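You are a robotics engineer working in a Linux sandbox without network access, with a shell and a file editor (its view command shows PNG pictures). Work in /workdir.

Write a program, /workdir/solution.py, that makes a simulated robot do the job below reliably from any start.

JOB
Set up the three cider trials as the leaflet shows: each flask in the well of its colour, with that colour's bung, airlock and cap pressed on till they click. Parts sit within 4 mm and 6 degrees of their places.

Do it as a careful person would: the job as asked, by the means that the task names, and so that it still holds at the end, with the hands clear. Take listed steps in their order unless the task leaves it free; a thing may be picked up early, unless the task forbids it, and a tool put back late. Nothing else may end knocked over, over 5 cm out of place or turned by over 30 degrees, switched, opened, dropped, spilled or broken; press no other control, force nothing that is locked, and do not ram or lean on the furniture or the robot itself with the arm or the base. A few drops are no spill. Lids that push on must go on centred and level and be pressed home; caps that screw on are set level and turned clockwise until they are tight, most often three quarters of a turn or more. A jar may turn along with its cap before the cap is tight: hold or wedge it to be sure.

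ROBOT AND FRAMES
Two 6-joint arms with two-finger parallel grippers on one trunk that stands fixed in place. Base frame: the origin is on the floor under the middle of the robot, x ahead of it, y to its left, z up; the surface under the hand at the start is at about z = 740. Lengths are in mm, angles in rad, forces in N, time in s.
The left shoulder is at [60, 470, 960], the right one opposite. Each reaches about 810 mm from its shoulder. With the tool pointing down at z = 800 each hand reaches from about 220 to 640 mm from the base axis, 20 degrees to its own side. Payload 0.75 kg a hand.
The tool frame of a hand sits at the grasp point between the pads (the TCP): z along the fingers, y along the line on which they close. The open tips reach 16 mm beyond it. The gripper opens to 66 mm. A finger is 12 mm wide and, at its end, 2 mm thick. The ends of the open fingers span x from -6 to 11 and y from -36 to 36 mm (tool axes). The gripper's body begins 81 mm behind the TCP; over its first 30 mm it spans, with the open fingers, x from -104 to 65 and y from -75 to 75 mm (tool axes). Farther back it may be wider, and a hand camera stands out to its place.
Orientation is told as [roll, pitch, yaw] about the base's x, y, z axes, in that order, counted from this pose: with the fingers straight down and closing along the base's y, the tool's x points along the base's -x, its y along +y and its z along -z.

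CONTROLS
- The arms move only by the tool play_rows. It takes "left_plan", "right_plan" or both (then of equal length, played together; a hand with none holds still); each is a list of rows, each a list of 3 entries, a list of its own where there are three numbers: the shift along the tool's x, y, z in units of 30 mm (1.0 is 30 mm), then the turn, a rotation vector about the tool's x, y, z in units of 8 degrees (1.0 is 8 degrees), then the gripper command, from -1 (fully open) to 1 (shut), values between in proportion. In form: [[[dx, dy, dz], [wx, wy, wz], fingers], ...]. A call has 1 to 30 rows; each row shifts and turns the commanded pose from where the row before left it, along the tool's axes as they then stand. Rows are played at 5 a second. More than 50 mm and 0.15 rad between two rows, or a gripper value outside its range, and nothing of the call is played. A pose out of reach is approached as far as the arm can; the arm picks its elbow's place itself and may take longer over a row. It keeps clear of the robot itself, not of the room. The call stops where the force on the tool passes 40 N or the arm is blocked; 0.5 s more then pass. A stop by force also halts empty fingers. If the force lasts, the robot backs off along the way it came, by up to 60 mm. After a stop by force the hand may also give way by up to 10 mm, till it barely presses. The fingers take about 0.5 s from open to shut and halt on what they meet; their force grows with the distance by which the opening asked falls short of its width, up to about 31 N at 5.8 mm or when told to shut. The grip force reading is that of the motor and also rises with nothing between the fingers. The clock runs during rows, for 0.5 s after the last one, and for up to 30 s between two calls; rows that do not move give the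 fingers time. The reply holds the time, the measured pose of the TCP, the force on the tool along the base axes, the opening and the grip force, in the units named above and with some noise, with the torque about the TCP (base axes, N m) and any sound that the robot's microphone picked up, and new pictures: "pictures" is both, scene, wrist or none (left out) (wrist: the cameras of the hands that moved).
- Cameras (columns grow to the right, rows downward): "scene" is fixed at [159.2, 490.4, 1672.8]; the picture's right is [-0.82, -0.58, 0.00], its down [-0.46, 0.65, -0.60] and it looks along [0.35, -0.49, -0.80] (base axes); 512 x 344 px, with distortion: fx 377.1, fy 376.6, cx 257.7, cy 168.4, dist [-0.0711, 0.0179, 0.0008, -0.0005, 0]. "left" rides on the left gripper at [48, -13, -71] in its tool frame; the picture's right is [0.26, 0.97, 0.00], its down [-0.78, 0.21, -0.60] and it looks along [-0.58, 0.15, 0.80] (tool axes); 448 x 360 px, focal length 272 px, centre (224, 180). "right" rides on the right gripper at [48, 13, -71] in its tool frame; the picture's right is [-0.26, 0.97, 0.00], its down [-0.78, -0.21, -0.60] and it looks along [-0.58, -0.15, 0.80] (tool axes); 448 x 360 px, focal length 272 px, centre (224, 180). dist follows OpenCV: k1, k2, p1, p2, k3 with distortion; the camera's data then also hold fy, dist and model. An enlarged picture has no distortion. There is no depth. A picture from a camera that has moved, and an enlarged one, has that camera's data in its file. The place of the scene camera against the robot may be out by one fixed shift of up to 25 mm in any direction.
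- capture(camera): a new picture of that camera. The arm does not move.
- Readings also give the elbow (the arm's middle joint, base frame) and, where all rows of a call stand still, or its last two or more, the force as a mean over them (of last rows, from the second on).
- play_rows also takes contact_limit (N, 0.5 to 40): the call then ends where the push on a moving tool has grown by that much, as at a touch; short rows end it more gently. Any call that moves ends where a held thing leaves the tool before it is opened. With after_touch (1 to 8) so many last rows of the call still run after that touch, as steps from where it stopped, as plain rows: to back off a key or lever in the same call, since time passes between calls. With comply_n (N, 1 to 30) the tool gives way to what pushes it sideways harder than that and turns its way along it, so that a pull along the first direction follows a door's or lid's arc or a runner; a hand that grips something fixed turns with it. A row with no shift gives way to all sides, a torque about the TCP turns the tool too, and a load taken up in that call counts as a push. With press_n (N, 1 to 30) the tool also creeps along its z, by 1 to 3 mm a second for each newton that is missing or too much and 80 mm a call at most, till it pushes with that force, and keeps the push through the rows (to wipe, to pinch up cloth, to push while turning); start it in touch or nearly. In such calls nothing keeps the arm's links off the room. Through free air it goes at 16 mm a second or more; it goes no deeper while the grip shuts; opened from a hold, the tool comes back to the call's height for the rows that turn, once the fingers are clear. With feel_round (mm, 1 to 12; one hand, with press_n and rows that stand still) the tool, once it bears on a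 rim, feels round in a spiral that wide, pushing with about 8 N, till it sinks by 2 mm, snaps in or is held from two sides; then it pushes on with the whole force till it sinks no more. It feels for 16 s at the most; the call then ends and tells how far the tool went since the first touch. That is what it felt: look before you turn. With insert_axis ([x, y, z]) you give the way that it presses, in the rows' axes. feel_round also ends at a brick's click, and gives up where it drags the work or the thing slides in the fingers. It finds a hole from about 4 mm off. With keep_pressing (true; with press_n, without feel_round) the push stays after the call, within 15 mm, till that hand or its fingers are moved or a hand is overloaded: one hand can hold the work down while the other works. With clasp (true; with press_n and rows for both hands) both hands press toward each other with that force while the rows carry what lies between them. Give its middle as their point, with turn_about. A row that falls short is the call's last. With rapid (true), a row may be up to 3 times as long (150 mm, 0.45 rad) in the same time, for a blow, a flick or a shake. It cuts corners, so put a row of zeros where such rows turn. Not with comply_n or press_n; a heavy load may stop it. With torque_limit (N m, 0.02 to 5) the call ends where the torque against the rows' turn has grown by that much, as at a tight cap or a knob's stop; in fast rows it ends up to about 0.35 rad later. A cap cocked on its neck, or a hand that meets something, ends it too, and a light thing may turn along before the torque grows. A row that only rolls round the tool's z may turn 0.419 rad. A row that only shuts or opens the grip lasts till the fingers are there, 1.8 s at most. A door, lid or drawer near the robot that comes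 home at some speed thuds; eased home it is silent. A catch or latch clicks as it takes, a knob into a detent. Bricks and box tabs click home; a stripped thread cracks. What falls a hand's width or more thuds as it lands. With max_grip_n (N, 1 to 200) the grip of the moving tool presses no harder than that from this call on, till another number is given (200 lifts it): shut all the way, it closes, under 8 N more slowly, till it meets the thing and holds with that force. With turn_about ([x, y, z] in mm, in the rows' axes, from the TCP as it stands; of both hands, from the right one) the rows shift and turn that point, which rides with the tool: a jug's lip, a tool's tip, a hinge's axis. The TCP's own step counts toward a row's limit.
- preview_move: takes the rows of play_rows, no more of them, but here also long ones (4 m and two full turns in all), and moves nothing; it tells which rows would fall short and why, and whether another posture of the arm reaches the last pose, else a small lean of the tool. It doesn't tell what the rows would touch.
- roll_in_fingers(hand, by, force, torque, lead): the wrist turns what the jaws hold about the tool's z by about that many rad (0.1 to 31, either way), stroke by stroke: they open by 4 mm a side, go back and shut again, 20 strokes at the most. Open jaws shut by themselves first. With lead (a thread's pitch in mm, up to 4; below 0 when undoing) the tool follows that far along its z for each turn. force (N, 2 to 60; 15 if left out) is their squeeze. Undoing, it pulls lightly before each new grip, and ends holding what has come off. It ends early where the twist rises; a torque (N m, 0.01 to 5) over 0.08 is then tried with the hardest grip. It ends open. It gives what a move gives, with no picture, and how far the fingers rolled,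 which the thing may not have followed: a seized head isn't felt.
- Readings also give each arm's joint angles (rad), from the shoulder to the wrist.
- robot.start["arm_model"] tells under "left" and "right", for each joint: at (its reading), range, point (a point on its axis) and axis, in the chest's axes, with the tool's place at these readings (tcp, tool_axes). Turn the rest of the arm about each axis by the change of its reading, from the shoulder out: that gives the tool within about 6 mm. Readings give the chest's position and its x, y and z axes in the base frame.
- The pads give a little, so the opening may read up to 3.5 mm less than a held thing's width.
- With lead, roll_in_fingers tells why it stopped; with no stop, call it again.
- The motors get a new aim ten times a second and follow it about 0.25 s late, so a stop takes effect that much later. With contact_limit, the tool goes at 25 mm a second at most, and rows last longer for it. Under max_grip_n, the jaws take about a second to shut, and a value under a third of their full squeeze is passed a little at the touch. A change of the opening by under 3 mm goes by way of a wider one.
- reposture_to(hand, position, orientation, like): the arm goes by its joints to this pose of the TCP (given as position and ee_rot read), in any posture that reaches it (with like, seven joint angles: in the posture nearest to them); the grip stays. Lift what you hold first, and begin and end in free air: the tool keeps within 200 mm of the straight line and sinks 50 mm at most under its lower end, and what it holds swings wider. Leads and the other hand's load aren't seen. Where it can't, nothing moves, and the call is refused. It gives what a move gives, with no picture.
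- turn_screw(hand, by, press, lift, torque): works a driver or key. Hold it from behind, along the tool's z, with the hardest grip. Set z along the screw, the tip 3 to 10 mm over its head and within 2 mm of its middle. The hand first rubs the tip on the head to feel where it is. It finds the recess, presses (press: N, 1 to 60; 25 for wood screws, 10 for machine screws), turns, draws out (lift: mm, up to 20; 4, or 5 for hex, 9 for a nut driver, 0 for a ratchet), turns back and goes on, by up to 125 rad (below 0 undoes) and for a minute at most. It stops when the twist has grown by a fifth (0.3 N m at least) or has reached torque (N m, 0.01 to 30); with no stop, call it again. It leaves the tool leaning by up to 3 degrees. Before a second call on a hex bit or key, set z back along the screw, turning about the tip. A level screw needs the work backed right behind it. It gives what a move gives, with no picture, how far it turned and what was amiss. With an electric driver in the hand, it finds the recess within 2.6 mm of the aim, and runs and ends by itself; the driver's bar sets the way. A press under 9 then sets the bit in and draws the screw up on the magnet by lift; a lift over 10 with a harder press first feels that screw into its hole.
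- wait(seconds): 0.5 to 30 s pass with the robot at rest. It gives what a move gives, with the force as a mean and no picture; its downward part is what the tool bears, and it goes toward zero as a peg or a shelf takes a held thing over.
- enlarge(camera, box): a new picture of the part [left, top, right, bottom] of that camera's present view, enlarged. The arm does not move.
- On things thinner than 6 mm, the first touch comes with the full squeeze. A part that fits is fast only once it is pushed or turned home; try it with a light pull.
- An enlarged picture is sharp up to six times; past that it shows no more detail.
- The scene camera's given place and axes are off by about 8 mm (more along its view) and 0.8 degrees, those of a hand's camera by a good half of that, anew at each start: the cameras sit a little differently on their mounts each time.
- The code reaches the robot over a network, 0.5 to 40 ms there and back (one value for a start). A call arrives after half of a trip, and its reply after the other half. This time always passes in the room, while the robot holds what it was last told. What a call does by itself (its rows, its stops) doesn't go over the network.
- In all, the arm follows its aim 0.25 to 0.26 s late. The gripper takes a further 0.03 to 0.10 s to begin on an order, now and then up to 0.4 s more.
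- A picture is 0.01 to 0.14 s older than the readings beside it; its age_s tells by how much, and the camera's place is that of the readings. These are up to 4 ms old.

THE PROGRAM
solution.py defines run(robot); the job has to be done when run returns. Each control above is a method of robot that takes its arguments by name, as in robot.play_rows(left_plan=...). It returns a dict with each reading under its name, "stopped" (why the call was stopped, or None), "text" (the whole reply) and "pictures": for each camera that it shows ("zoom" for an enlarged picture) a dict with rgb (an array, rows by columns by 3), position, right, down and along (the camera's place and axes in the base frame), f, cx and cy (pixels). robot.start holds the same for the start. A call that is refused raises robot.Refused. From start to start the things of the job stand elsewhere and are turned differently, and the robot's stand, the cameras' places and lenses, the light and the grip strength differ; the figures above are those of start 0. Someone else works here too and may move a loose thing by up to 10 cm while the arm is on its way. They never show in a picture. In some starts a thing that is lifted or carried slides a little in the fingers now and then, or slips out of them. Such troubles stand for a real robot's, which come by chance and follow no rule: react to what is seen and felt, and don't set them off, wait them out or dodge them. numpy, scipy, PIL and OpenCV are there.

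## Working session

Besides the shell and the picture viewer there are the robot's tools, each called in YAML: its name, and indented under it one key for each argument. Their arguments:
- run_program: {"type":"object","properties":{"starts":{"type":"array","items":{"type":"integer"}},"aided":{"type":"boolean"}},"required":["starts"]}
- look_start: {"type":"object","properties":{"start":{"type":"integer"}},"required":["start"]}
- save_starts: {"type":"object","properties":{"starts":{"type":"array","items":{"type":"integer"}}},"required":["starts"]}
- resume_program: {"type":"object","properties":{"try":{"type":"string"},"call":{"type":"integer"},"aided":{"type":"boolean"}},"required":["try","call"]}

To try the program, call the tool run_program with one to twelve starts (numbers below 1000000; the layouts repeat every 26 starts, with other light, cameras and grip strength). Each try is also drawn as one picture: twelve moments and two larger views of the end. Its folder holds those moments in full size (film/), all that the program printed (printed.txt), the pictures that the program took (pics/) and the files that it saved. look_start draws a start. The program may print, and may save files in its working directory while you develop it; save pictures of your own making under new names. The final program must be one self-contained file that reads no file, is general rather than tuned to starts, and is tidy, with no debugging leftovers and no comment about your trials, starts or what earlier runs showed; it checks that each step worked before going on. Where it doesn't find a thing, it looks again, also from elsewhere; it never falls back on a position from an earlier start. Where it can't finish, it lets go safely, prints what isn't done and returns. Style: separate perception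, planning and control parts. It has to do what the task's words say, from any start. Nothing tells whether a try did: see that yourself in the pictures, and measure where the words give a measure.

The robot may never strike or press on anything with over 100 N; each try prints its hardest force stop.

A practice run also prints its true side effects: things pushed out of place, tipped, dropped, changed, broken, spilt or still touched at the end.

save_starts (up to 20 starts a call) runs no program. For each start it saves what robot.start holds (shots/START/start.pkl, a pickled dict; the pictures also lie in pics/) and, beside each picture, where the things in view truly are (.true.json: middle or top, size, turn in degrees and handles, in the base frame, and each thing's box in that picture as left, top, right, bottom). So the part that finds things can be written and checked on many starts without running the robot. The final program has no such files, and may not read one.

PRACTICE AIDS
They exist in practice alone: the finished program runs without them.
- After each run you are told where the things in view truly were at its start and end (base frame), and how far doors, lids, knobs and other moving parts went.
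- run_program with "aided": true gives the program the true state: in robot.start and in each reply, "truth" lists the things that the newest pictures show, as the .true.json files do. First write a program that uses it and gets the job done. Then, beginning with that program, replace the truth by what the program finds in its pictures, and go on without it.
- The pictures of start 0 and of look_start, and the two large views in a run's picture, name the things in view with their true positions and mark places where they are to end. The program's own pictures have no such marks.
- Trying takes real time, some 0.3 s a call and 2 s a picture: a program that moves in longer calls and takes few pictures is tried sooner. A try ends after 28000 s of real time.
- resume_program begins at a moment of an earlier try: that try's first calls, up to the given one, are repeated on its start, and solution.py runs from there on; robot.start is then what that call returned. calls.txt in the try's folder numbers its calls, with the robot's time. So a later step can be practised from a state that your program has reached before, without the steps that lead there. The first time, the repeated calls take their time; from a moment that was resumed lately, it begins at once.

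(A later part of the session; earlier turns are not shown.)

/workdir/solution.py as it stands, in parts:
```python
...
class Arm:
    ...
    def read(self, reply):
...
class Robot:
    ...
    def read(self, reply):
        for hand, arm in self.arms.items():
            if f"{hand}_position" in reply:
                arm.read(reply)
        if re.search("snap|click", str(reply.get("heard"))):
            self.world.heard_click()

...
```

```bash
cd /workdir; cp -r src dev/src_034b; cat dev/build.py; cat dev/rec.py; cat dev/full.py; cat dev/chk.py
```

```text
import sys,glob
parts=sorted(glob.glob('/workdir/src/[a-z]_*.py'))+[f'/workdir/dev/{n}.py' for n in sys.argv[1:]]
open('/workdir/solution.py','w').write('\n\n'.join(open(p).read().strip('\n')+'\n' for p in parts))
import pickle, time
np.set_printoptions(suppress=True,precision=2,linewidth=200)
class Recorder:
    def __init__(s,robot):
        s._r=robot; s.start=robot.start; s.Refused=robot.Refused; s.log=[]; s.truth={}; s.f=open('log.pkl','wb'); s.add('start',{},robot.start); s.log[0]=('start',{},robot.start)
    def add(s,name,k,r):
        for t in r.get('truth') or []: s.truth[t['name']]=t
        pickle.dump((name,k,r),s.f); s.f.flush(); s.log.append((name,None,None)); s.last=r if 'left_position' in r else s.last
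    def __getattr__(s,name):
        def f(**k):
            r=getattr(s._r,name)(**k); s.add(name,k,r); return r
        return f
    def save(s): s.f.close()
NAMES={'sweet cider flask':('flask','red'),'sharp cider flask':('flask','green'),'bitter cider flask':('flask','blue'),'airlock stand':('stand','wood')}
for _k in ('bung','airlock','cap'):
    for _c in COLOURS: NAMES[f'{_c} {_k}']=(_k,_c)
def note(*a):
    print(*a,file=open('notes.txt','a'))
def errors(world,truth):
    out=[]
    for n,t in truth.items():
        if n not in NAMES: continue
        th=world.things[NAMES[n]]
        if not th.place: out.append(f'{th}:MISSING'); continue
        P=world.pose(th); c=transform(P,UP*th.shape.height/2); e=c-t['centre']; s=f'{th.colour[0]}{th.kind[0]}:{norm(e):.0f}'
        if th.kind=='airlock' and t['tilt']>45: s+=f'@{(azimuth_of(P[:3,2])/DEG-t["yaw"]+180)%180-90:.0f}'
        out.append(s)
    return ' '.join(out)
def freeze(o):
    "plain-data snapshot of a world"
    w=o
    return dict(mishaps=list(w.mishaps),x=w.estimate.x.copy(),cov=w.estimate.cov.copy(),leaflet=None if w.leaflet is None else w.leaflet.corners,
        things={k:{a:b for a,b in vars(t).items()} for k,t in w.things.items()},
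        arms={h:dict(gains=a.gains,state=dict(vars(a.state))) for h,a in w.arms.items()})
def thaw(w,d):
    w.estimate.x,w.estimate.cov=d['x'].copy(),d['cov'].copy(); w.leaflet=None if d['leaflet'] is None else Solid(d['leaflet'])
    w.mishaps=list(d.get('mishaps',[]))
    for k,t in d['things'].items(): vars(w.things[k]).update(t)
    for h,a in d['arms'].items(): w.arms[h].gains=a['gains']; w.arms[h].state=ArmState(**a['state'])
    return w
def rel_err(world,truth,thing):
    "estimated and true offset of a thing's middle from its support's"
    def name(t): return next((n for n,k in NAMES.items() if k==(t.kind,t.colour)),None)
    def mid(t): return transform(world.pose(t),UP*t.shape.height/2)
    s=world.support(thing); t=truth.get(name(thing)); u=truth.get(name(s))
    out=f'{thing}: est-true {mid(thing)-t["centre"]} tilt est {angle_between(world.pose(thing)[:3,2],UP)/DEG:.1f} true {t["tilt"]} over seat {world.pose(thing)[:3,3]-world.seat(thing)[:3,3]}' if t else ''
    if t and u: out+=f' true rel {np.array(t["centre"])-u["centre"]} est rel {mid(thing)-mid(s)}'
    return out
def checkpoint(sk,robot,name,**extra):
    pickle.dump(dict(random=sk.planner.random.bit_generator.state,world=freeze(sk.world),arms={h:(a.aim,a.fingers,a.borne) for h,a in sk.arms.items()},start=vars(robot).get('first') or robot.log[0][2],**extra),open(f'cp_{name}.pkl','wb'))
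    note('CHECKPOINT',name,'after call',len(robot.log)-1)
def trace(cls,name,fmt):
    f=getattr(cls,name)
    def g(s,*a,**k):
        r=f(s,*a,**k); note(f'[{len(REC.log)-1}]',fmt(s,r,*a,**k)); return r
    setattr(cls,name,g)
def off(s,goal):
    T=s.model.tool(); return f'{T[:3,3]-goal[:3,3]} {rotation_vector(T@inverse(goal))/DEG}'
def F(s): return np.array(REC.last[s.hand+'_force'])
trace(Arm,'slide',lambda s,r,goal,push=None,**k:f'slide {s.hand} off {off(s,goal)} F {F(s)} push {push}')
trace(Arm,'shift',lambda s,r,goal,point,push:f'slide {s.hand} off {transform(s.model.tool(),point)-transform(goal,point)} F {F(s)} push {push}')
trace(Arm,'travel',lambda s,r,ps,**k:f'travel {s.hand} n={len(ps)} to {s.model.tool()[:3,3].round()} z {s.model.tool()[:3,2]} off {off(s,s.kinematics.forward(ps[-1][-1]))}')
trace(Arm,'set_opening',lambda s,r,o,**k:f'open {s.hand} {o:.0f} -> {s.opening}')
trace(Arm,'relax',lambda s,r:f'relax {s.hand} F {F(s)}')
_settle,_follow=Arm.settle,Arm.follow
def _n(s,goal,point,tol):
    def f(s,*a,**k):
        _follow(s,*a,**k); note(f'[{len(REC.log)-1}] settle {s.hand} miss {transform(s.model.tool(),point)-transform(goal,point)} F {F(s)} bend {s.q[2]-s.kinematics.crank:.2f}')
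    Arm.follow=f
    try: _settle(s,goal,point,tol)
    finally: Arm.follow=_follow
Arm.settle=_n
trace(Skills,'look_closely',lambda s,r,h,ts,**k:f'close {h} '+' | '.join(f'{t}={v}' for t,v in r.items())+'  '+(rel_err(s.world,REC.truth,ts[0]) if ts[0].place and ts[0].kind in STACK and s.world.support(ts[0]).place else ''))
trace(Skills,'look_around',lambda s,r,h:f'around {h} '+' '.join(f'{t.colour[0]}{t.kind[0]}{"+" if v else "-"}' for t,v in r.items() if v is not None))
def resume(robot,path):
    cp=pickle.load(open(path,'rb'))
    now=robot.start; robot.first=cp['start']; robot.start=cp['start']
    sk=Skills(robot); thaw(sk.world,cp['world'])
    for h,(lag,f,*b) in cp['arms'].items(): sk.arms[h].aim,sk.arms[h].fingers,sk.arms[h].borne=lag,f,(b or [0.0])[0]
    robot.start=now; sk.robot.read(now)
    return sk,cp
def said(r):
    "the reply's text without the routine readings"
    return ' / '.join(l for l in r['text'].split('\n') if not any(l.startswith(p) for p in ('left_','right_','chest','clock')))[:400]
import traceback
def wrap(cls,name,before=None,after=None):
    f=getattr(cls,name)
    def g(s,*a,**k):
        if before: before(s,*a,**k)
        try: r=f(s,*a,**k)
        except Setback as e:
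            if not getattr(e,'noted',0): note(f'[{len(REC.log)-1}] SETBACK in {name}:',e); e.noted=1; STAT.append(f'{len(REC.log)-1}:{e}')
            raise
        if after: after(s,r,*a,**k)
        return r
    setattr(cls,name,g)
STAT=[]
def _inst(s,t):
    note(f'=== install {t} t={time.time()-T0:.0f}s'); checkpoint(s.skills,REC,f'{len(REC.log)-1}_{t.colour}_{t.kind}')
wrap(Job,'install',_inst); wrap(Job,'bring_forward',lambda s,t:(note(f'=== forward {t} t={time.time()-T0:.0f}s'),checkpoint(s.skills,REC,f'{len(REC.log)-1}_fw_{t.colour}_{t.kind}'))); wrap(Skills,'set_down',lambda s,t,st:(note(f'set_down {t} at {st.pose[:3,3].round()}'),STAT.append(f'relay {t.colour[0]}{t.kind[0]}')))
wrap(Skills,'survey',None,lambda s,r:(note('survey',sum(n in('capture','enlarge') for n,_,_ in REC.log),f'{time.time()-T0:.0f}s',errors(s.world,REC.truth),s.world.leaflet is not None),checkpoint(s,REC,'survey')))
wrap(Skills,'take',lambda s,t,st:note(f'take {t} {st.hand} cost {st.cost:.2f} widths {np.array(st.grip.widths)} sq {st.grip.square} q {st.q} open {st.opening:.0f} at {st.pose[:3,3].round()} z {st.tool[:3,2]}'))
wrap(Skills,'put_home',lambda s,t,st:note(f'put_home {t} cost {st.cost:.2f} open {st.opening:.0f} z {st.tool[:3,2]}'))
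wrap(Skills,'press',None,lambda s,r,t:(note(f'press {t} {r} {s.world.off_seat(t)}'),r or STAT.append(f'{len(REC.log)-1}:noclick {t}')))
trace(Robot,'call',lambda s,r,c,**k:'') if 0 else None
_call=Robot.call
def _c(s,c,**k):
    r=_call(s,c,**k)
    if r.get('heard') or r.get('stopped'): note(f'[{len(REC.log)-1}] heard {r.get("heard")} stopped {r.get("stopped")}')
    return r
Robot.call=_c
_do=Job.do
def _d(s):
    try: _do(s)
    except Exception: note(traceback.format_exc()); STAT.append('CRASH'); raise
Job.do=_d
_run=run
def run(robot):
    global REC,T0
    REC=robot=Recorder(robot); T0=time.time()
    try: _run(robot)
    except Exception: note(traceback.format_exc()); STAT.append('CRASH')
    finally:
        print(f'{time.time()-T0:.0f}s',len(robot.log),'calls;',' | '.join(x[:48] for x in STAT)[:900])
        note(f'END {time.time()-T0:.0f}s cpu {time.process_time():.0f}s',len(robot.log),'calls;',' | '.join(STAT)); robot.save()
import sys,glob,pickle,numpy as np,os
for run in sorted(glob.glob(f'/workdir/runs/{sys.argv[1]}*')):
    t={}; f=open(run+'/log.pkl','rb')
    while True:
        try: _,_,r=pickle.load(f)
        except EOFError: break
        for x in r.get('truth') or []: t[x['name']]=x
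    bad=[]
    for c,fl in (('red','sweet'),('green','sharp'),('blue','bitter')):
        F=t[fl+' cider flask']
        for n,z in ((fl+' cider flask',815),(c+' bung',881),(c+' airlock',919),(c+' cap',955)):
            x=t[n]
            if abs(x['centre'][2]-z)>1 or np.hypot(*(np.array(x['centre'])-F['centre'])[:2])>2.5 or x['tilt']>1: bad.append((n,x['centre'],x['tilt']))
    print(os.path.basename(run),bad or 'ok')
```

```bash
cd /workdir; cat dev/src_034a/f_skills.py dev/src_034a/g_job.py
```

```text
class Skills:
    """What the hands can do: go somewhere, look, search, take a thing, set it down, press it home."""

    PUSHES = {"flask": (0, 0, 0, 0, 7), "part": (0, 0, 2, 4, 7, 10, 13, 16, 20, 24)}
    MOUTH_TOLERANCE = np.array([1.1, 1.1, 2.5])

    def __init__(self, robot):
        self.world = World(robot.start)
        self.robot = Robot(robot, self.world)
        self.planner = Planner(self.world)
        self.arms = self.robot.arms

    # ---- moving

    def go(self, hand, q):
        """Takes an arm to a posture on a free path; the other arm gives way if it must."""
        path = None if self.planner.in_the_way(hand, q) else self.planner.route(hand, q)
        if path is None:
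            self.park(other(hand))
            path = self.planner.route(hand, q)
        self.travel(hand, path)

    def park(self, hand):
        """Takes an arm out of the way; if the other one bars that, the other one goes first."""
        parking = self.planner.parking(hand)
        if np.abs(self.arms[hand].q - parking).max() > 0.15:
            path = self.planner.route(hand, parking)
            if path is None:
                self.travel(other(hand), self.planner.route(other(hand), self.planner.parking(other(hand))))
            self.travel(hand, path or self.planner.route(hand, parking))

    def travel(self, hand, path):
        if path is None:
            raise Setback(f"the {hand} hand has no free path")
        if not self.arms[hand].travel(path):
            for flask in self.world.loose_flasks():
                self.world.lost(flask)
            raise Setback(f"the {hand} hand was held up on its way")

    # ---- looking

    def look_closely(self, hand, things, margin=9):
        """Takes a picture that is enlarged around the things; tells which of them were seen."""
        marks = np.vstack([transform(self.world.pose(thing), mark) for thing in things for mark in thing.shape.marks])
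        window = self.planner.window(hand, (marks[:, None] + box(*[(-margin, margin)] * 3)).reshape(-1, 3))
        return self.world.observe(self.robot.picture(hand, window), things)

    def look_around(self, hand):
        """Takes a whole picture, and a closer one of each patch that may be a missing thing."""
        picture = self.robot.picture(hand)
        seen = self.world.observe(picture)
        for thing in [thing for thing in seen if not thing.place and thing.kind in STACK]:
            for hint in self.world.candidates(thing, picture)[:1]:
                window = self.planner.window(hand, transform(hint.pose, thing.shape.skin * 1.5))
                if window and hint.match > 0.45:
                    seen.update(self.world.observe(self.robot.picture(hand, window), [thing]))
        return seen

    def survey(self):
        """Calibrates the cameras and finds the rack, the leaflet and the loose things."""
        for hand in HANDS:
            self.arms[hand].set_opening(FULL_OPENING)
            self.park(hand)
        search, pictures = Search(self.planner, list(self.world.things.values())), []
        for hand in HANDS:
            for view in filter(None, (search.next_view([hand]) for _ in range(6))):
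                self.go(*view)
                pictures.append(self.robot.picture(hand))
            self.world.calibrate_camera([picture for picture in pictures if picture.hand == hand])
        wells = [self.world.things["well", colour] for colour in COLOURS]
        self.world.review(pictures * 2, wells)
        while not all(well.place for well in wells) and (view := search.next_view(HANDS)):
            self.go(*view)
            pictures.append(self.robot.picture(view[0]))
            self.world.observe(pictures[-1], wells)
        if not self.world.known("well"):
            raise Setback("the rack is nowhere to be seen")
        for view in self.planner.leaflet_views():
            self.go(*view)
            pictures.append(self.robot.picture(view[0]))
        self.world.locate_leaflet(pictures)
        if not self.world.leaflet:
            raise Setback("the leaflet is nowhere to be seen")
        for well in self.world.known("well"):
            well.place = "stack"
        self.world.review(pictures)
        self.search(search)

    def search(self, search):
        """Looks from one new place after another till nothing is missing or nothing is left unseen."""
        while any(not thing.place for thing in search.chances) and (view := search.next_view(HANDS)):
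            self.go(*view)
            self.look_around(view[0])

    def find(self, thing):
        """Searches for the thing if it is missing, and for any flask that could be knocked over."""
        for hand in HANDS:
            if self.world.may_be_in_seat(thing):
                self.look_into_seat(hand, thing)
        missing = [t for t in self.world.things.values()
                   if not t.place and (t is thing or t.kind == "flask" and t.may_have_tumbled)]
        if missing:
            self.search(Search(self.planner, missing))
        if not thing.place:
            raise Setback(f"the {thing} is nowhere to be seen")

    def look_into_seat(self, hand, thing):
        """Looks whether a thing that was dropped has fallen into its seat. A flask is then home."""
        self.park(other(hand))
        self.world.suppose_in_seat(thing)
        there = False
        try:
            if path := self.planner.path_to_view(hand, [thing], elevations=(20, 40), distance=260):
                self.travel(hand, path)
                there = self.look_around(hand)[thing] and self.look_closely(hand, [thing])[thing]
        finally:
            if not there:
                self.world.lost(thing)
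        if there and thing.kind == "flask" and norm(self.world.off_seat(thing)) < 5:
            thing.place = "stack"

    # ---- taking

    def approach(self, thing, plan):
        """Looks at the thing with the hand that is to take it, and plans anew from what it sees."""
        checked_by = None
        for _ in range(6):
            self.find(thing)
            transfer = plan(thing) if thing.place == "table" else None
            if not transfer or transfer.take.hand == checked_by:
                return transfer
            hand, q = transfer.take.hand, transfer.take.q
            if thing.kind == "flask" or self.planner.in_the_way(hand, q):
                self.park(other(hand))
            if thing.kind == "flask":
                path = self.planner.path_to_view(hand, [thing], q, elevations=(25, 50), distance=230)
            else:
                steepest = 60 if thing.may_have_tumbled else 85
                path = self.planner.path_to_view(hand, [thing], q, elevations=(45, steepest))
            if path:
                self.travel(hand, path)
                seen = self.look_around(hand)[thing]
                if thing.place and not (self.look_closely(hand, [thing])[thing] or seen):
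                    self.world.lost(thing)
            checked_by = hand if thing.place else None
        raise Setback(f"the {thing} could not be made out")

    def take(self, thing, stance):
        """Comes down on the thing, grips it and lifts it."""
        hand, arm = stance.hand, self.arms[stance.hand]
        first = self.world.pose(thing)

        def above(height):
            return backed_out(self.world.pose(thing) @ inverse(first) @ stance.tool, height)

        arm.set_opening(stance.opening)
        self.go(hand, arm.kinematics.solve(above(40)))
        self.make_sure_of(thing, hand, first)
        arm.slide(above(14))
        self.make_sure_of(thing, hand, first)
        arm.settle(above(0), TIP_CENTRE, np.array([2.0, 2.0, 1.8]))
        arm.set_opening(0)
        width = arm.opening
        if not stance.grip.widths[0] - 4.5 < width < stance.grip.widths[1] + 2.5:
            arm.set_opening(stance.opening)
            self.world.lost(thing)
            raise Setback(f"the fingers shut to {width:.0f} mm and not on the {thing}")
        self.world.grasped(thing, hand, stance.grip.square)
        if thing.kind == "flask" and (nearer := self.planner.drawn_in(thing)) is not None:
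            arm.slide(nearer)
        arm.rise(45)

    def make_sure_of(self, thing, hand, pose):
        """A last look at a thing that is about to be taken; someone may have moved it."""
        if thing.kind == "flask":
            moved = self.world.has_left(thing, self.robot.picture(hand))
            if moved:
                self.world.lost(thing)
        elif self.world.share_in_sight(thing, hand) > 0.3:
            seen = self.world.observe(self.robot.picture(hand), [thing])[thing]
            moved = seen is False or norm(self.world.pose(thing)[:3, 3] - pose[:3, 3]) > 10
        else:
            moved = False
        if moved:
            raise Setback(f"the {thing} is not where it was")

    # ---- bringing

    def tool_for(self, thing, pose, height=0.0):
        """The tool's pose that puts a held thing's foot and axis that high over the pose, with the least turn."""
        now = self.world.pose(thing)
        goal = make_pose(pose[:3, 3] + UP * height, shortest_turn(now[:3, 2], pose[:3, 2]) @ now[:3, :3])
        return goal @ inverse(self.world.local_pose(thing))

    def over_seat(self, thing, height):
        return self.tool_for(thing, self.world.seat(thing), height)

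    def carry(self, thing, stance, height):
        """Brings a held thing to that height over the stance, and sees how it lies in the fingers."""
        hand = stance.hand
        self.go(hand, self.arms[hand].kinematics.solve(shifted(stance.tool, UP * height)))
        self.world.may_have_slid(thing, 2, 3 * DEG)
        if thing.kind in PARTS and self.world.share_in_sight(thing, hand) > 0.3:
            self.sight_held(hand, [thing])

    def sight_held(self, hand, things):
        """Looks at a held thing, the first one given, and more widely if it has slid."""
        if not self.look_closely(hand, things)[things[0]]:
            self.world.may_have_slid(things[0], 6, 10 * DEG)
            self.look_closely(hand, things, margin=25)

    def landmarks(self, thing):
        """A held thing, and the part of its stack that shows best where it is to go."""
        support = self.world.support(thing)
        return [thing, self.world.support(support) if support.kind == "airlock" else support]

    def watch(self, thing):
        """Looks at a held thing and its stack from two sides with the other hand's camera."""
        watcher, pair, across = other(thing.place), self.landmarks(thing), None
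        for _ in range(2):
            path = self.planner.path_to_view(watcher, pair, across=across, elevations=(10, 40), distance=250)
            if path is None:
                break
            self.travel(watcher, path)
            self.look_around(watcher)
            self.sight_held(watcher, pair)
            eye = self.arms[watcher].model.camera()[:3, 3]
            across = turn_z(azimuth_of(self.world.mark_centre(thing) - eye))[:, 0]

    def glance(self, thing):
        """One more look by the other hand's camera from where it is."""
        watcher = other(thing.place)
        if self.world.share_in_sight(thing, watcher) > 0.3:
            self.sight_held(watcher, self.landmarks(thing))

    def line_up(self, thing):
        """Brings a held thing's foot just over the mouth into which it is to go."""
        arm, depth = self.arms[thing.place], SEAT_DEPTH[thing.kind]
        arm.slide(self.over_seat(thing, depth + 16))
        self.watch(thing)
        arm.slide(self.over_seat(thing, depth + 9))
        self.world.may_have_slid(thing, 0.5, 0.5 * DEG)
        self.glance(thing)
        arm.settle(self.over_seat(thing, depth + 4), self.world.local_pose(thing)[:3, 3], self.MOUTH_TOLERANCE)

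    def press(self, thing):
        """Lowers a lined-up thing into its seat and bears down, harder and harder; tells whether it is home."""
        arm, depth = self.arms[thing.place], SEAT_DEPTH[thing.kind]
        for push in self.PUSHES["flask" if thing.kind == "flask" else "part"]:
            height = self.world.off_seat(thing)[2]
            if thing.clicked or height > depth - 3.5 and push > 2:
                break
            goal = self.over_seat(thing, max(height - 8, -1))
            if push == 0:
                arm.shift(goal, self.world.local_pose(thing)[:3, 3], push)
            else:
                arm.slide(goal, push)
        arm.relax()
        if thing.kind == "flask":
            self.world.may_have_slid(thing, 2, DEG)
            self.glance(thing)
            return self.world.off_seat(thing)[2] < 4
        self.world.may_have_shifted(thing.colour)
        return thing.clicked

    def put_home(self, thing, stance):
        """Puts a held thing into its seat and lets go of it there."""
        depth = SEAT_DEPTH[thing.kind]
        self.carry(thing, stance, depth + CARRYING_GAP[thing.kind])
        for _ in range(3):
            self.line_up(thing)
            if self.press(thing):
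                self.let_go(thing, "stack", stance.opening)
                return self.check_seated(thing, other(stance.hand))
            self.arms[stance.hand].rise(depth + 16 - self.world.off_seat(thing)[2])
            self.world.may_have_slid(thing, 2, 3 * DEG)
        raise Setback(f"the {thing} does not go home")

    def check_seated(self, thing, watcher):
        """Sees that a part has stayed in its seat when the fingers left it."""
        if thing.kind in PARTS and self.world.share_in_sight(thing, watcher) > 0.6:
            if self.look_closely(watcher, [thing])[thing] is False and self.look_around(watcher)[thing] is False:
                self.world.lost(thing)
                raise Setback(f"the {thing} has not stayed in its place")

    def set_down(self, thing, stance):
        """Leaves a held thing on the table."""
        arm = self.arms[stance.hand]
        self.carry(thing, stance, 40)
        arm.slide(self.tool_for(thing, stance.pose, 10))
        arm.slide(self.tool_for(thing, stance.pose, -2), push=1.5 + GRAVITY * thing.shape.mass)
        arm.relax()
        self.let_go(thing, "table", stance.opening)

    def let_go(self, thing, place, opening):
        arm = self.arms[thing.place]
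        self.world.released(thing, place)
        arm.set_opening(opening)
        arm.back_out(45)
        arm.set_opening(FULL_OPENING)
# ======================================================================================
# The job
# ======================================================================================

class Job:
    """The leaflet's steps: all flasks, then all bungs, all airlocks and all caps."""

    TRIES = 7

    def __init__(self, robot):
        self.skills = Skills(robot)
        self.world, self.planner = self.skills.world, self.skills.planner
        self.steps = [self.world.things[kind, colour] for kind in STACK for colour in COLOURS]
        self.brought_forward = set()

    def do(self):
        """Goes through the steps, and then once more through any that had to be left."""
        self.persist(self.skills.survey)
        for thing in self.steps * 2:
            if thing.place != "stack" and self.world.support(thing).place == "stack":
                if thing.kind == "flask":
                    self.clear_the_way()
                self.persist(self.install, thing)

    def clear_the_way(self):
        """Moves those parts that would be awkward to take once the stacks stand."""
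        while part := self.planner.next_to_move([p for p in self.world.known(*PARTS) if p not in self.brought_forward]):
            self.brought_forward.add(part)
            self.persist(self.bring_forward, part)

    def persist(self, action, *things):
        """Repeats an action till it goes through, or gives it up and says why."""
        for tries_left in reversed(range(self.TRIES)):
            try:
                return action(*things)
            except Setback as setback:
                if not tries_left:
                    print(f"A step was given up: {setback}.")
                for hand in HANDS:
                    with contextlib.suppress(Setback):
                        self.back_off(hand)

    def attempt(self, skill, thing, stance):
        """Uses a skill in a stance; if that goes wrong, later plans will rather choose another one."""
        try:
            skill(thing, stance)
        except Setback:
            self.world.mishaps.append(stance.tool)
            raise

    def back_off(self, hand):
        """Lifts a hand that is close to anything, without pulling out what has clicked home."""
        arm, held = self.skills.arms[hand], self.world.held_by(hand)
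        if held and held.clicked:
            arm.relax()
            self.skills.let_go(held, "stack", arm.opening + 2 * FINGER_GAP)
        if not self.planner.is_clear(hand):
            arm.rise(45)
        if not held and arm.opening < FULL_OPENING - 3:
            arm.set_opening(FULL_OPENING)

    def empty_hands(self):
        for thing in filter(None, map(self.world.held_by, HANDS)):
            stance = self.planner.put_away(thing)
            if not stance:
                raise Setback(f"there is no place to leave the {thing}")
            self.attempt(self.skills.set_down, thing, stance)

    def bring_forward(self, part):
        """Moves a part to a spot where it will be easy to take once the stacks stand."""
        if part.place not in HANDS:
            self.empty_hands()
            if transfer := self.skills.approach(part, self.planner.pick_up):
                self.attempt(self.skills.take, part, transfer.take)
        self.empty_hands()

    def install(self, thing):
        """Takes a thing to its seat, by way of the table if it needs another hand or grip."""
        for _ in range(4):
            self.empty_hands()
            transfer = self.skills.approach(thing, self.planner.next_transfer)
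            if thing.place == "stack":
                return
            if not transfer:
                self.world.lost(thing)  # It may have been misjudged; the next try looks for it anew.
                break
            self.attempt(self.skills.take, thing, transfer.take)
            if transfer.bring:
                return self.attempt(self.skills.put_home, thing, transfer.bring)
        raise Setback(f"no hand can bring the {thing} to its place")

    def finish(self):
        """Takes the hands away and tells what is not done."""
        self.persist(self.empty_hands)
        for hand in HANDS:
            with contextlib.suppress(Setback):
                self.skills.park(hand)
        undone = [str(thing) for thing in self.steps if thing.place != "stack"]
        print(f"Not in place: {', '.join(undone)}." if undone else "The three trials are set up.")


def run(robot):
    job = Job(robot)
    try:
        job.do()
    except Exception as error:  # Whatever went wrong, the hands are still to let go and get clear.
        print(f"The work was broken off: {error!r}.")
    job.finish()
```

```bash
cd /workdir; cp dev/src_034a/*.py src/; python dev/build.py rec full; python -c "import ast;ast.parse(open('solution.py').read())"; wc -l solution.py
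```

```text
2849 solution.py
```

run_program:
  starts: [239,240,241,242,243,244,245,246,247,248,249,250]
  aided: true

```text
start 239: the program ran to its end; ended at 897 s after 591 calls; force stops 0; side effects: none; picture: runs/034_start239/film.png
truly, at the start (base frame, mm): sweet cider flask middle [463.0, -381.0, 805.0], turned 67.0 degrees; sharp cider flask middle [629.0, -411.0, 805.0], turned -160.0 degrees; bitter cider flask middle [590.0, -198.0, 805.0], turned -146.0 degrees; red bung middle [514.0, 130.0, 754.0], turned -106.0 degrees; red airlock middle [608.0, 42.0, 756.0], turned -65.0 degrees; red cap middle [241.0, -60.0, 748.0], turned 26.0 degrees; green bung middle [635.0, 314.0, 754.0], turned -108.0 degrees; green airlock middle [446.0, 107.0, 756.0], turned 21.0 degrees; green cap middle [612.0, -88.0, 748.0], turned 23.0 degrees; blue bung middle [382.0, 226.0, 754.0], turned -79.0 degrees; blue airlock middle [465.0, 210.0, 756.0], turned -175.0 degrees; blue cap middle [672.0, 179.0, 748.0], turned -177.0 degrees; airlock stand middle [595.0, 185.0, 750.0], turned -90.0 degrees
truly, at the end (base frame, mm): sweet cider flask middle [496.0, 10.0, 815.0], turned -94.0 degrees; sharp cider flask middle [494.0, -99.0, 815.0], turned -118.0 degrees; bitter cider flask middle [494.0, -210.0, 815.0], turned -143.0 degrees; red bung middle [496.0, 10.0, 881.0], turned -115.0 degrees; red airlock middle [496.0, 10.0, 919.0], turned 36.0 degrees; red cap middle [496.0, 10.0, 955.0], turned 132.0 degrees; green bung middle [494.0, -99.0, 881.0], turned -115.0 degrees; green airlock middle [494.0, -99.0, 919.0], turned 58.0 degrees; green cap middle [494.0, -99.0, 955.0], turned 107.0 degrees; blue bung middle [494.0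, -210.0, 881.0], turned -131.0 degrees; blue airlock middle [494.0, -210.0, 919.0], turned 112.0 degrees; blue cap middle [494.0, -210.0, 955.0], turned 129.0 degrees
The three trials are set up.
1425s 592 calls; relay bb | relay ba | relay bc | relay ga | relay gc | relay ra

start 240: the program ran to its end; ended at 1019 s after 635 calls; force stops 0; side effects: none; picture: runs/034_start240/film.png
truly, at the start (base frame, mm): sweet cider flask middle [485.0, -373.0, 805.0], turned 107.0 degrees; sharp cider flask middle [649.0, -330.0, 805.0], turned 22.0 degrees; bitter cider flask middle [403.0, -116.0, 805.0], turned 129.0 degrees; red bung middle [426.0, -10.0, 754.0], turned 8.0 degrees; red airlock middle [552.0, 201.0, 756.0], turned 39.0 degrees; red cap middle [536.0, 258.0, 748.0], turned -11.0 degrees; green bung middle [456.0, 216.0, 754.0], turned 2.0 degrees; green airlock middle [668.0, -44.0, 756.0], turned -61.0 degrees; green cap middle [474.0, 369.0, 748.0], turned -97.0 degrees; blue bung middle [334.0, 15.0, 754.0], turned -76.0 degrees; blue airlock middle [368.0, 252.0, 756.0], turned -67.0 degrees; blue cap middle [660.0, 422.0, 748.0], turned 43.0 degrees; airlock stand middle [645.0, 235.0, 750.0], turned -90.0 degrees
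truly, at the end (base frame, mm): sweet cider flask middle [546.0, 61.0, 815.0], turned 178.0 degrees; sharp cider flask middle [545.0, -51.0, 815.0], turned 46.0 degrees; bitter cider flask middle [544.0, -160.0, 815.0], turned 112.0 degrees; red bung middle [546.0, 61.0, 881.0], turned 22.0 degrees; red airlock middle [546.0, 61.0, 919.0], turned -69.0 degrees; red cap middle [546.0, 61.0, 955.0], turned 12.0 degrees; green bung middle [545.0, -51.0, 881.0], turned 126.0 degrees; green airlock middle [545.0, -51.0, 919.0], turned 122.0 degrees; green cap middle [545.0, -51.0, 955.0], turned 32.0 degrees; blue bung middle [544.0, -160.0, 881.0], turned 143.0 degrees; blue airlock middle [544.0, -160.0, 919.0], turned 113.0 degrees; blue cap middle [544.0, -160.0, 955.0], turned -136.0 degrees
The three trials are set up.
1549s 636 calls; relay bc | relay ba | relay ga | relay rf | 312:the blue bung slipped out of the fingers | relay bb | 567:the blue cap slipped out of the fingers | relay bc

start 241: the program ran to its end; ended at 911 s after 555 calls; force stops 0; side effects: none; picture: runs/034_start241/film.png
truly, at the start (base frame, mm): sweet cider flask middle [375.0, -391.0, 805.0], turned 94.0 degrees; sharp cider flask middle [574.0, -529.0, 805.0], turned -79.0 degrees; bitter cider flask middle [580.0, -366.0, 805.0], turned -140.0 degrees; red bung middle [463.0, 144.0, 754.0], turned -26.0 degrees; red airlock middle [625.0, -13.0, 756.0], turned 121.0 degrees; red cap middle [480.0, 371.0, 748.0], turned 175.0 degrees; green bung middle [282.0, 91.0, 754.0], turned -9.0 degrees; green airlock middle [575.0, 81.0, 756.0], turned -90.0 degrees; green cap middle [690.0, 167.0, 748.0], turned 94.0 degrees; blue bung middle [527.0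, 308.0, 754.0], turned -154.0 degrees; blue airlock middle [728.0, 307.0, 756.0], turned 25.0 degrees; blue cap middle [391.0, -132.0, 748.0], turned -130.0 degrees; airlock stand middle [595.0, 185.0, 750.0], turned -90.0 degrees; cider trial leaflet middle [760.0, -143.0, 873.0], turned -90.0 degrees
truly, at the end (base frame, mm): sweet cider flask middle [494.0, 9.0, 815.0], turned -34.0 degrees; sharp cider flask middle [494.0, -100.0, 815.0], turned -29.0 degrees; bitter cider flask middle [495.0, -210.0, 815.0], turned -125.0 degrees; red bung middle [494.0, 9.0, 881.0], turned -33.0 degrees; red airlock middle [494.0, 9.0, 919.0], turned 115.0 degrees; red cap middle [494.0, 9.0, 955.0], turned -171.0 degrees; green bung middle [494.0, -100.0, 881.0], turned -36.0 degrees; green airlock middle [494.0, -100.0, 919.0], turned 89.0 degrees; green cap middle [494.0, -100.0, 955.0], turned 41.0 degrees; blue bung middle [495.0, -210.0, 881.0], turned 134.0 degrees; blue airlock middle [495.0, -210.0, 919.0], turned 47.0 degrees; blue cap middle [495.0, -210.0, 955.0], turned -143.0 degrees
The three trials are set up.
1435s 556 calls; relay bb | relay gc | relay ba | relay ra | relay ga

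start 242: the program ran to its end; ended at 833 s after 550 calls; force stops 0; side effects: none; picture: runs/034_start242/film.png
truly, at the start (base frame, mm): sweet cider flask middle [408.0, -212.0, 805.0], turned 17.0 degrees; sharp cider flask middle [379.0, -49.0, 805.0], turned -144.0 degrees; bitter cider flask middle [659.0, 43.0, 805.0], turned -177.0 degrees; red bung middle [391.0, 399.0, 754.0], turned 87.0 degrees; red airlock middle [534.0, 498.0, 756.0], turned -31.0 degrees; red cap middle [597.0, 616.0, 748.0], turned 119.0 degrees; green bung middle [617.0, 184.0, 754.0], turned -109.0 degrees; green airlock middle [288.0, 435.0, 756.0], turned -168.0 degrees; green cap middle [420.0, 185.0, 748.0], turned 112.0 degrees; blue bung middle [712.0, 219.0, 754.0], turned -86.0 degrees; blue airlock middle [743.0, 498.0, 756.0], turned 56.0 degrees; blue cap middle [511.0, 398.0, 748.0], turned -91.0 degrees; airlock stand middle [645.0, 435.0, 750.0], turned -90.0 degrees
truly, at the end (base frame, mm): sweet cider flask middle [543.0, 260.0, 815.0], turned 87.0 degrees; sharp cider flask middle [544.0, 149.0, 815.0], turned -118.0 degrees; bitter cider flask middle [544.0, 41.0, 815.0], turned -139.0 degrees; red bung middle [543.0, 260.0, 881.0], turned 86.0 degrees; red airlock middle [543.0, 260.0, 919.0], turned 76.0 degrees; green bung middle [544.0, 149.0, 881.0], turned -140.0 degrees; green airlock middle [544.0, 149.0, 919.0], turned 50.0 degrees; green cap middle [544.0, 149.0, 955.0], turned 115.0 degrees; blue bung middle [544.0, 41.0, 881.0], turned -96.0 degrees; blue airlock middle [544.0, 41.0, 919.0], turned 114.0 degrees; blue cap middle [544.0, 41.0, 955.0], turned 32.0 degrees
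The three trials are set up.
1413s 551 calls; relay ba | relay gb | 123:the red flask slipped out of the fingers | relay rf | 188:the blue flask is not where it was | 200:the blue flask is not where it was

start 243: the program ran to its end; ended at 1136 s after 635 calls; force stops 0; side effects: none; picture: runs/034_start243/film.png
truly, at the start (base frame, mm): sweet cider flask middle [480.0, -355.0, 805.0], turned 90.0 degrees; sharp cider flask middle [674.0, -285.0, 805.0], turned -146.0 degrees; bitter cider flask middle [304.0, -97.0, 805.0], turned 132.0 degrees; red bung middle [589.0, 140.0, 754.0], turned -23.0 degrees; red airlock middle [584.0, 30.0, 756.0], turned -41.0 degrees; red cap middle [508.0, 325.0, 748.0], turned 140.0 degrees; green bung middle [393.0, 434.0, 754.0], turned 56.0 degrees; green airlock middle [392.0, 101.0, 756.0], turned 47.0 degrees; green cap middle [350.0, 23.0, 748.0], turned -70.0 degrees; blue bung middle [347.0, 280.0, 754.0], turned 53.0 degrees; blue airlock middle [641.0, 25.0, 756.0], turned -14.0 degrees; blue cap middle [570.0, 69.0, 748.0], turned 89.0 degrees; airlock stand middle [595.0, 285.0, 750.0], turned -90.0 degrees
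truly, at the end (base frame, mm): sweet cider flask middle [495.0, 109.0, 815.0], turned 171.0 degrees; sharp cider flask middle [494.0, 0.0, 815.0], turned -107.0 degrees; bitter cider flask middle [494.0, -110.0, 815.0], turned 111.0 degrees; red bung middle [495.0, 109.0, 881.0], turned 13.0 degrees; red airlock middle [495.0, 109.0, 919.0], turned 142.0 degrees; red cap middle [495.0, 109.0, 955.0], turned 121.0 degrees; green bung middle [494.0, 0.0, 881.0], turned -155.0 degrees; green airlock middle [494.0, 0.0, 919.0], turned 157.0 degrees; green cap middle [494.0, 0.0, 955.0], turned -104.0 degrees; blue bung middle [494.0, -110.0, 881.0], turned -121.0 degrees; blue airlock middle [494.0, -110.0, 919.0], turned 173.0 degrees; blue cap middle [570.0, 69.0, 748.0], turned 89.0 degrees
A step was given up: the left hand does not get where it is sent.
A step was given up: no hand can bring the blue cap to its place.
A step was given up: no hand can bring the blue cap to its place.
Not in place: blue cap.
1794s 636 calls; relay ga | relay ra | 87:the left hand does not get where it is sent | 100:the left hand does not get where it is sent | 113:the left hand does not get where it is sent | 126:the left hand does not get where it is sent | 139:the left hand does not get where it is sent | 152:the left hand does not get where it is sent | 165:the left hand does not get where it is sent | relay ba | relay rf | 607:no hand can bring the blue cap to its place | 609:no hand can bring the blue cap to its place | 611:no hand can bring the blue cap to its place | 613:no hand can bring the blue cap to its place | 615:no hand can bring the blue cap to its place | 617:no hand can bring the blue cap to its place | 619:no hand can bring the blue cap to its place | 621:no hand can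 bring the blue cap to its place | 623:no hand can bring the blue cap to its place | 625:no hand can bring the blue cap to its place | 627:no

start 244: the program ran to its end; ended at 773 s after 471 calls; force stops 0; side effects: none; picture: runs/034_start244/film.png
truly, at the start (base frame, mm): sweet cider flask middle [539.0, -274.0, 805.0], turned 52.0 degrees; sharp cider flask middle [487.0, -405.0, 805.0], turned -147.0 degrees; bitter cider flask middle [330.0, -98.0, 805.0], turned 150.0 degrees; red bung middle [402.0, 422.0, 754.0], turned 120.0 degrees; red airlock middle [617.0, -102.0, 756.0], turned 53.0 degrees; red cap middle [511.0, 264.0, 748.0], turned -167.0 degrees; green bung middle [590.0, 128.0, 754.0], turned -174.0 degrees; green airlock middle [463.0, 414.0, 756.0], turned 170.0 degrees; green cap middle [233.0, 46.0, 748.0], turned 61.0 degrees; blue bung middle [400.0, 238.0, 754.0], turned 59.0 degrees; blue airlock middle [712.0, 286.0, 756.0], turned 86.0 degrees; blue cap middle [683.0, 391.0, 748.0], turned 54.0 degrees; airlock stand middle [595.0, 285.0, 750.0], turned -90.0 degrees
truly, at the end (base frame, mm): sweet cider flask middle [496.0, 110.0, 815.0], turned 103.0 degrees; sharp cider flask middle [494.0, 0.0, 815.0], turned -132.0 degrees; bitter cider flask middle [495.0, -109.0, 815.0], turned 131.0 degrees; red bung middle [496.0, 110.0, 881.0], turned 87.0 degrees; red airlock middle [496.0, 110.0, 919.0], turned 115.0 degrees; red cap middle [496.0, 110.0, 955.0], turned 175.0 degrees; green bung middle [494.0, 0.0, 881.0], turned -126.0 degrees; green airlock middle [494.0, 0.0, 919.0], turned 41.0 degrees; green cap middle [494.0, 0.0, 955.0], turned -36.0 degrees; blue bung middle [495.0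, -109.0, 881.0], turned -164.0 degrees; blue airlock middle [802.0, 271.0, 756.0], turned 84.0 degrees; blue cap middle [683.0, 391.0, 748.0], turned 54.0 degrees
A step was given up: no hand can bring the blue airlock to its place.
A step was given up: no hand can bring the blue airlock to its place.
Not in place: blue airlock, blue cap.
1296s 472 calls; 46:the blue airlock is not where it was | relay ra | relay rf | 373:no hand can bring the blue airlock to its pl | 375:no hand can bring the blue airlock to its pl | 377:no hand can bring the blue airlock to its pl | 379:no hand can bring the blue airlock to its pl | 381:no hand can bring the blue airlock to its pl | 383:no hand can bring the blue airlock to its pl | 385:no hand can bring the blue airlock to its pl | 457:no hand can bring the blue airlock to its pl | 459:no hand can bring the blue airlock to its pl | 461:no hand can bring the blue airlock to its pl | 463:no hand can bring the blue airlock to its pl | 465:no hand can bring the blue airlock to its pl | 467:no hand can bring the blue airlock to its pl | 469:no hand can bring the blue airlock to its pl

start 245: the program ran to its end; ended at 814 s after 523 calls; force stops 0; side effects: none; picture: runs/034_start245/film.png
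truly, at the start (base frame, mm): sweet cider flask middle [385.0, -230.0, 805.0], turned 120.0 degrees; sharp cider flask middle [588.0, -400.0, 805.0], turned 73.0 degrees; bitter cider flask middle [647.0, -280.0, 805.0], turned -66.0 degrees; red bung middle [729.0, 264.0, 754.0], turned 163.0 degrees; red airlock middle [621.0, 92.0, 756.0], turned 17.0 degrees; red cap middle [373.0, 204.0, 748.0], turned 16.0 degrees; green bung middle [751.0, 383.0, 754.0], turned 28.0 degrees; green airlock middle [433.0, 348.0, 756.0], turned -29.0 degrees; green cap middle [492.0, 254.0, 748.0], turned 140.0 degrees; blue bung middle [306.0, 98.0, 754.0], turned -93.0 degrees; blue airlock middle [356.0, 21.0, 756.0], turned 115.0 degrees; blue cap middle [370.0, -52.0, 748.0], turned -117.0 degrees; airlock stand middle [645.0, 235.0, 750.0], turned -90.0 degrees
truly, at the end (base frame, mm): sharp cider flask middle [544.0, -48.0, 815.0], turned 110.0 degrees; bitter cider flask middle [545.0, -159.0, 815.0], turned -49.0 degrees; red airlock middle [545.0, 59.0, 919.0], turned 25.0 degrees; red cap middle [545.0, 59.0, 955.0], turned -179.0 degrees; green bung middle [544.0, -49.0, 881.0], turned -15.0 degrees; green airlock middle [544.0, -49.0, 919.0], turned 48.0 degrees; green cap middle [544.0, -49.0, 955.0], turned -125.0 degrees; blue bung middle [545.0, -159.0, 881.0], turned -124.0 degrees; blue airlock middle [545.0, -159.0, 919.0], turned 125.0 degrees; blue cap middle [545.0, -159.0, 955.0], turned -133.0 degrees
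The three trials are set up.
1421s 524 calls; relay ba | relay ra | relay rf

start 246: the program ran to its end; ended at 850 s after 536 calls; force stops 0; side effects: none; picture: runs/034_start246/film.png
truly, at the start (base frame, mm): sweet cider flask middle [435.0, -357.0, 805.0], turned -139.0 degrees; sharp cider flask middle [523.0, -619.0, 805.0], turned 50.0 degrees; bitter cider flask middle [602.0, -405.0, 805.0], turned -6.0 degrees; red bung middle [451.0, 103.0, 754.0], turned -44.0 degrees; red airlock middle [743.0, 238.0, 756.0], turned 156.0 degrees; red cap middle [474.0, 235.0, 748.0], turned -96.0 degrees; green bung middle [546.0, 186.0, 754.0], turned 116.0 degrees; green airlock middle [626.0, 10.0, 756.0], turned -137.0 degrees; green cap middle [328.0, 89.0, 748.0], turned -178.0 degrees; blue bung middle [365.0, -78.0, 754.0], turned -56.0 degrees; blue airlock middle [544.0, 24.0, 784.0], turned 173.0 degrees; blue cap middle [432.0, -104.0, 748.0], turned -27.0 degrees; airlock stand middle [645.0, 135.0, 750.0], turned -90.0 degrees
truly, at the end (base frame, mm): sweet cider flask middle [545.0, -40.0, 815.0], turned 77.0 degrees; sharp cider flask middle [545.0, -149.0, 815.0], turned 105.0 degrees; bitter cider flask middle [544.0, -260.0, 815.0], turned 4.0 degrees; green bung middle [545.0, -149.0, 881.0], turned 64.0 degrees; green airlock middle [545.0, -149.0, 919.0], turned 98.0 degrees; green cap middle [545.0, -149.0, 955.0], turned 153.0 degrees; blue bung middle [544.0, -260.0, 881.0], turned -90.0 degrees; blue airlock middle [544.0, -260.0, 919.0], turned 141.0 degrees; blue cap middle [544.0, -260.0, 955.0], turned -33.0 degrees
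The three trials are set up.
1394s 537 calls; relay gb | relay ba | relay ra | relay ga

start 247: the program ran to its end; ended at 767 s after 507 calls; force stops 0; side effects: none; picture: runs/034_start247/film.png
truly, at the start (base frame, mm): sweet cider flask middle [413.0, -323.0, 805.0], turned 39.0 degrees; sharp cider flask middle [451.0, -552.0, 805.0], turned 89.0 degrees; bitter cider flask middle [556.0, -499.0, 805.0], turned -76.0 degrees; red bung middle [533.0, 110.0, 754.0], turned 128.0 degrees; red airlock middle [327.0, 72.0, 756.0], turned -146.0 degrees; red cap middle [476.0, 277.0, 748.0], turned 37.0 degrees; green bung middle [652.0, -138.0, 754.0], turned 64.0 degrees; green airlock middle [622.0, 242.0, 756.0], turned -48.0 degrees; green cap middle [417.0, -186.0, 748.0], turned -118.0 degrees; blue bung middle [449.0, 59.0, 754.0], turned -179.0 degrees; blue airlock middle [400.0, -44.0, 756.0], turned 71.0 degrees; blue cap middle [347.0, -133.0, 748.0], turned 168.0 degrees; airlock stand middle [645.0, 85.0, 750.0], turned -90.0 degrees
truly, at the end (base frame, mm): sharp cider flask middle [546.0, -199.0, 815.0], turned 128.0 degrees; bitter cider flask middle [544.0, -310.0, 815.0], turned -53.0 degrees; green bung middle [546.0, -199.0, 881.0], turned -138.0 degrees; green airlock middle [546.0, -199.0, 919.0], turned 73.0 degrees; green cap middle [546.0, -199.0, 955.0], turned -130.0 degrees; blue bung middle [544.0, -310.0, 881.0], turned 144.0 degrees; blue airlock middle [544.0, -310.0, 919.0], turned -6.0 degrees; blue cap middle [544.0, -310.0, 955.0], turned 137.0 degrees
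The three trials are set up.
1249s 508 calls; relay ga | relay gb

start 248: the program ran to its end; ended at 735 s after 492 calls; force stops 0; side effects: none; picture: runs/034_start248/film.png
truly, at the start (base frame, mm): sweet cider flask middle [369.0, -194.0, 805.0], turned -63.0 degrees; sharp cider flask middle [608.0, -291.0, 805.0], turned 54.0 degrees; bitter cider flask middle [446.0, -402.0, 805.0], turned -115.0 degrees; red bung middle [400.0, 273.0, 754.0], turned 152.0 degrees; red airlock middle [438.0, 192.0, 756.0], turned 174.0 degrees; red cap middle [380.0, 343.0, 748.0], turned -33.0 degrees; green bung middle [617.0, 147.0, 754.0], turned 18.0 degrees; green airlock middle [684.0, 305.0, 756.0], turned 170.0 degrees; green cap middle [316.0, -26.0, 748.0], turned 13.0 degrees; blue bung middle [279.0, 275.0, 754.0], turned 22.0 degrees; blue airlock middle [484.0, 330.0, 756.0], turned -179.0 degrees; blue cap middle [386.0, -46.0, 748.0], turned 87.0 degrees; airlock stand middle [595.0, 285.0, 750.0], turned -90.0 degrees
truly, at the end (base frame, mm): sweet cider flask middle [494.0, 111.0, 815.0], turned -9.0 degrees; sharp cider flask middle [494.0, 1.0, 815.0], turned 83.0 degrees; bitter cider flask middle [494.0, -110.0, 815.0], turned -85.0 degrees; red bung middle [494.0, 111.0, 881.0], turned 142.0 degrees; red cap middle [494.0, 111.0, 955.0], turned -92.0 degrees; green bung middle [494.0, 1.0, 881.0], turned 23.0 degrees; green airlock middle [494.0, 1.0, 919.0], turned 51.0 degrees; green cap middle [494.0, 1.0, 955.0], turned 1.0 degrees; blue bung middle [494.0, -110.0, 881.0], turned -129.0 degrees; blue airlock middle [494.0, -110.0, 919.0], turned 31.0 degrees; blue cap middle [494.0, -110.0, 955.0],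 turned 69.0 degrees
The three trials are set up.
1222s 493 calls; relay ga | relay rf

start 249: the program ran to its end; ended at 941 s after 579 calls; force stops 0; side effects: none; picture: runs/034_start249/film.png
truly, at the start (base frame, mm): sweet cider flask middle [435.0, -247.0, 805.0], turned 29.0 degrees; sharp cider flask middle [273.0, 0.0, 805.0], turned -104.0 degrees; bitter cider flask middle [604.0, -125.0, 805.0], turned 17.0 degrees; red bung middle [663.0, 326.0, 754.0], turned -99.0 degrees; red airlock middle [501.0, 225.0, 756.0], turned -7.0 degrees; red cap middle [423.0, 376.0, 748.0], turned 134.0 degrees; green bung middle [412.0, 445.0, 754.0], turned -164.0 degrees; green airlock middle [684.0, 402.0, 756.0], turned 123.0 degrees; green cap middle [256.0, 228.0, 748.0], turned -137.0 degrees; blue bung middle [456.0, 311.0, 754.0], turned -177.0 degrees; blue airlock middle [542.0, 327.0, 760.0], turned -122.0 degrees; blue cap middle [350.0, 164.0, 748.0], turned 29.0 degrees; airlock stand middle [595.0, 285.0, 750.0], turned -90.0 degrees; cider trial leaflet middle [771.0, 18.0, 873.0], turned -89.0 degrees
truly, at the end (base frame, mm): sweet cider flask middle [494.0, 111.0, 815.0], turned 86.0 degrees; sharp cider flask middle [493.0, 0.0, 815.0], turned -91.0 degrees; bitter cider flask middle [494.0, -110.0, 815.0], turned 30.0 degrees; green bung middle [493.0, 0.0, 881.0], turned 71.0 degrees; green airlock middle [493.0, 0.0, 919.0], turned 53.0 degrees; green cap middle [493.0, 0.0, 955.0], turned 14.0 degrees; blue bung middle [494.0, -110.0, 881.0], turned -12.0 degrees; blue airlock middle [494.0, -110.0, 919.0], turned 22.0 degrees; blue cap middle [494.0, -110.0, 955.0], turned 3.0 degrees
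The three trials are set up.
1493s 580 calls; relay ra | relay ga | relay rf | 266:the left hand cannot reach that far | relay gb

start 250: the program ran to its end; ended at 841 s after 546 calls; force stops 0; side effects: none; picture: runs/034_start250/film.png
truly, at the start (base frame, mm): sweet cider flask middle [304.0, -305.0, 805.0], turned 58.0 degrees; sharp cider flask middle [666.0, -594.0, 805.0], turned 86.0 degrees; bitter cider flask middle [410.0, -510.0, 805.0], turned 0.0 degrees; red bung middle [455.0, 234.0, 754.0], turned 163.0 degrees; red airlock middle [694.0, 100.0, 756.0], turned -22.0 degrees; red cap middle [380.0, -41.0, 748.0], turned 118.0 degrees; green bung middle [529.0, -13.0, 754.0], turned 28.0 degrees; green airlock middle [382.0, 60.0, 756.0], turned -12.0 degrees; green cap middle [320.0, -138.0, 748.0], turned -176.0 degrees; blue bung middle [294.0, 98.0, 754.0], turned 104.0 degrees; blue airlock middle [596.0, -56.0, 756.0], turned 152.0 degrees; blue cap middle [577.0, -192.0, 748.0], turned -97.0 degrees; airlock stand middle [595.0, 85.0, 750.0], turned -90.0 degrees
truly, at the end (base frame, mm): sweet cider flask middle [495.0, -88.0, 815.0], turned 68.0 degrees; sharp cider flask middle [495.0, -199.0, 815.0], turned 131.0 degrees; bitter cider flask middle [496.0, -310.0, 815.0], turned 26.0 degrees; red bung middle [495.0, -88.0, 881.0], turned -65.0 degrees; red airlock middle [495.0, -88.0, 919.0], turned -84.0 degrees; red cap middle [495.0, -88.0, 955.0], turned 105.0 degrees; green bung middle [495.0, -199.0, 881.0], turned 60.0 degrees; green airlock middle [495.0, -199.0, 919.0], turned 121.0 degrees; green cap middle [495.0, -199.0, 955.0], turned 171.0 degrees; blue bung middle [496.0, -310.0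, 881.0], turned 54.0 degrees; blue airlock middle [496.0, -310.0, 919.0], turned 92.0 degrees; blue cap middle [496.0, -310.0, 955.0], turned -85.0 degrees
The three trials are set up.
1353s 547 calls; relay bc | relay gb | relay ba | relay ra
```

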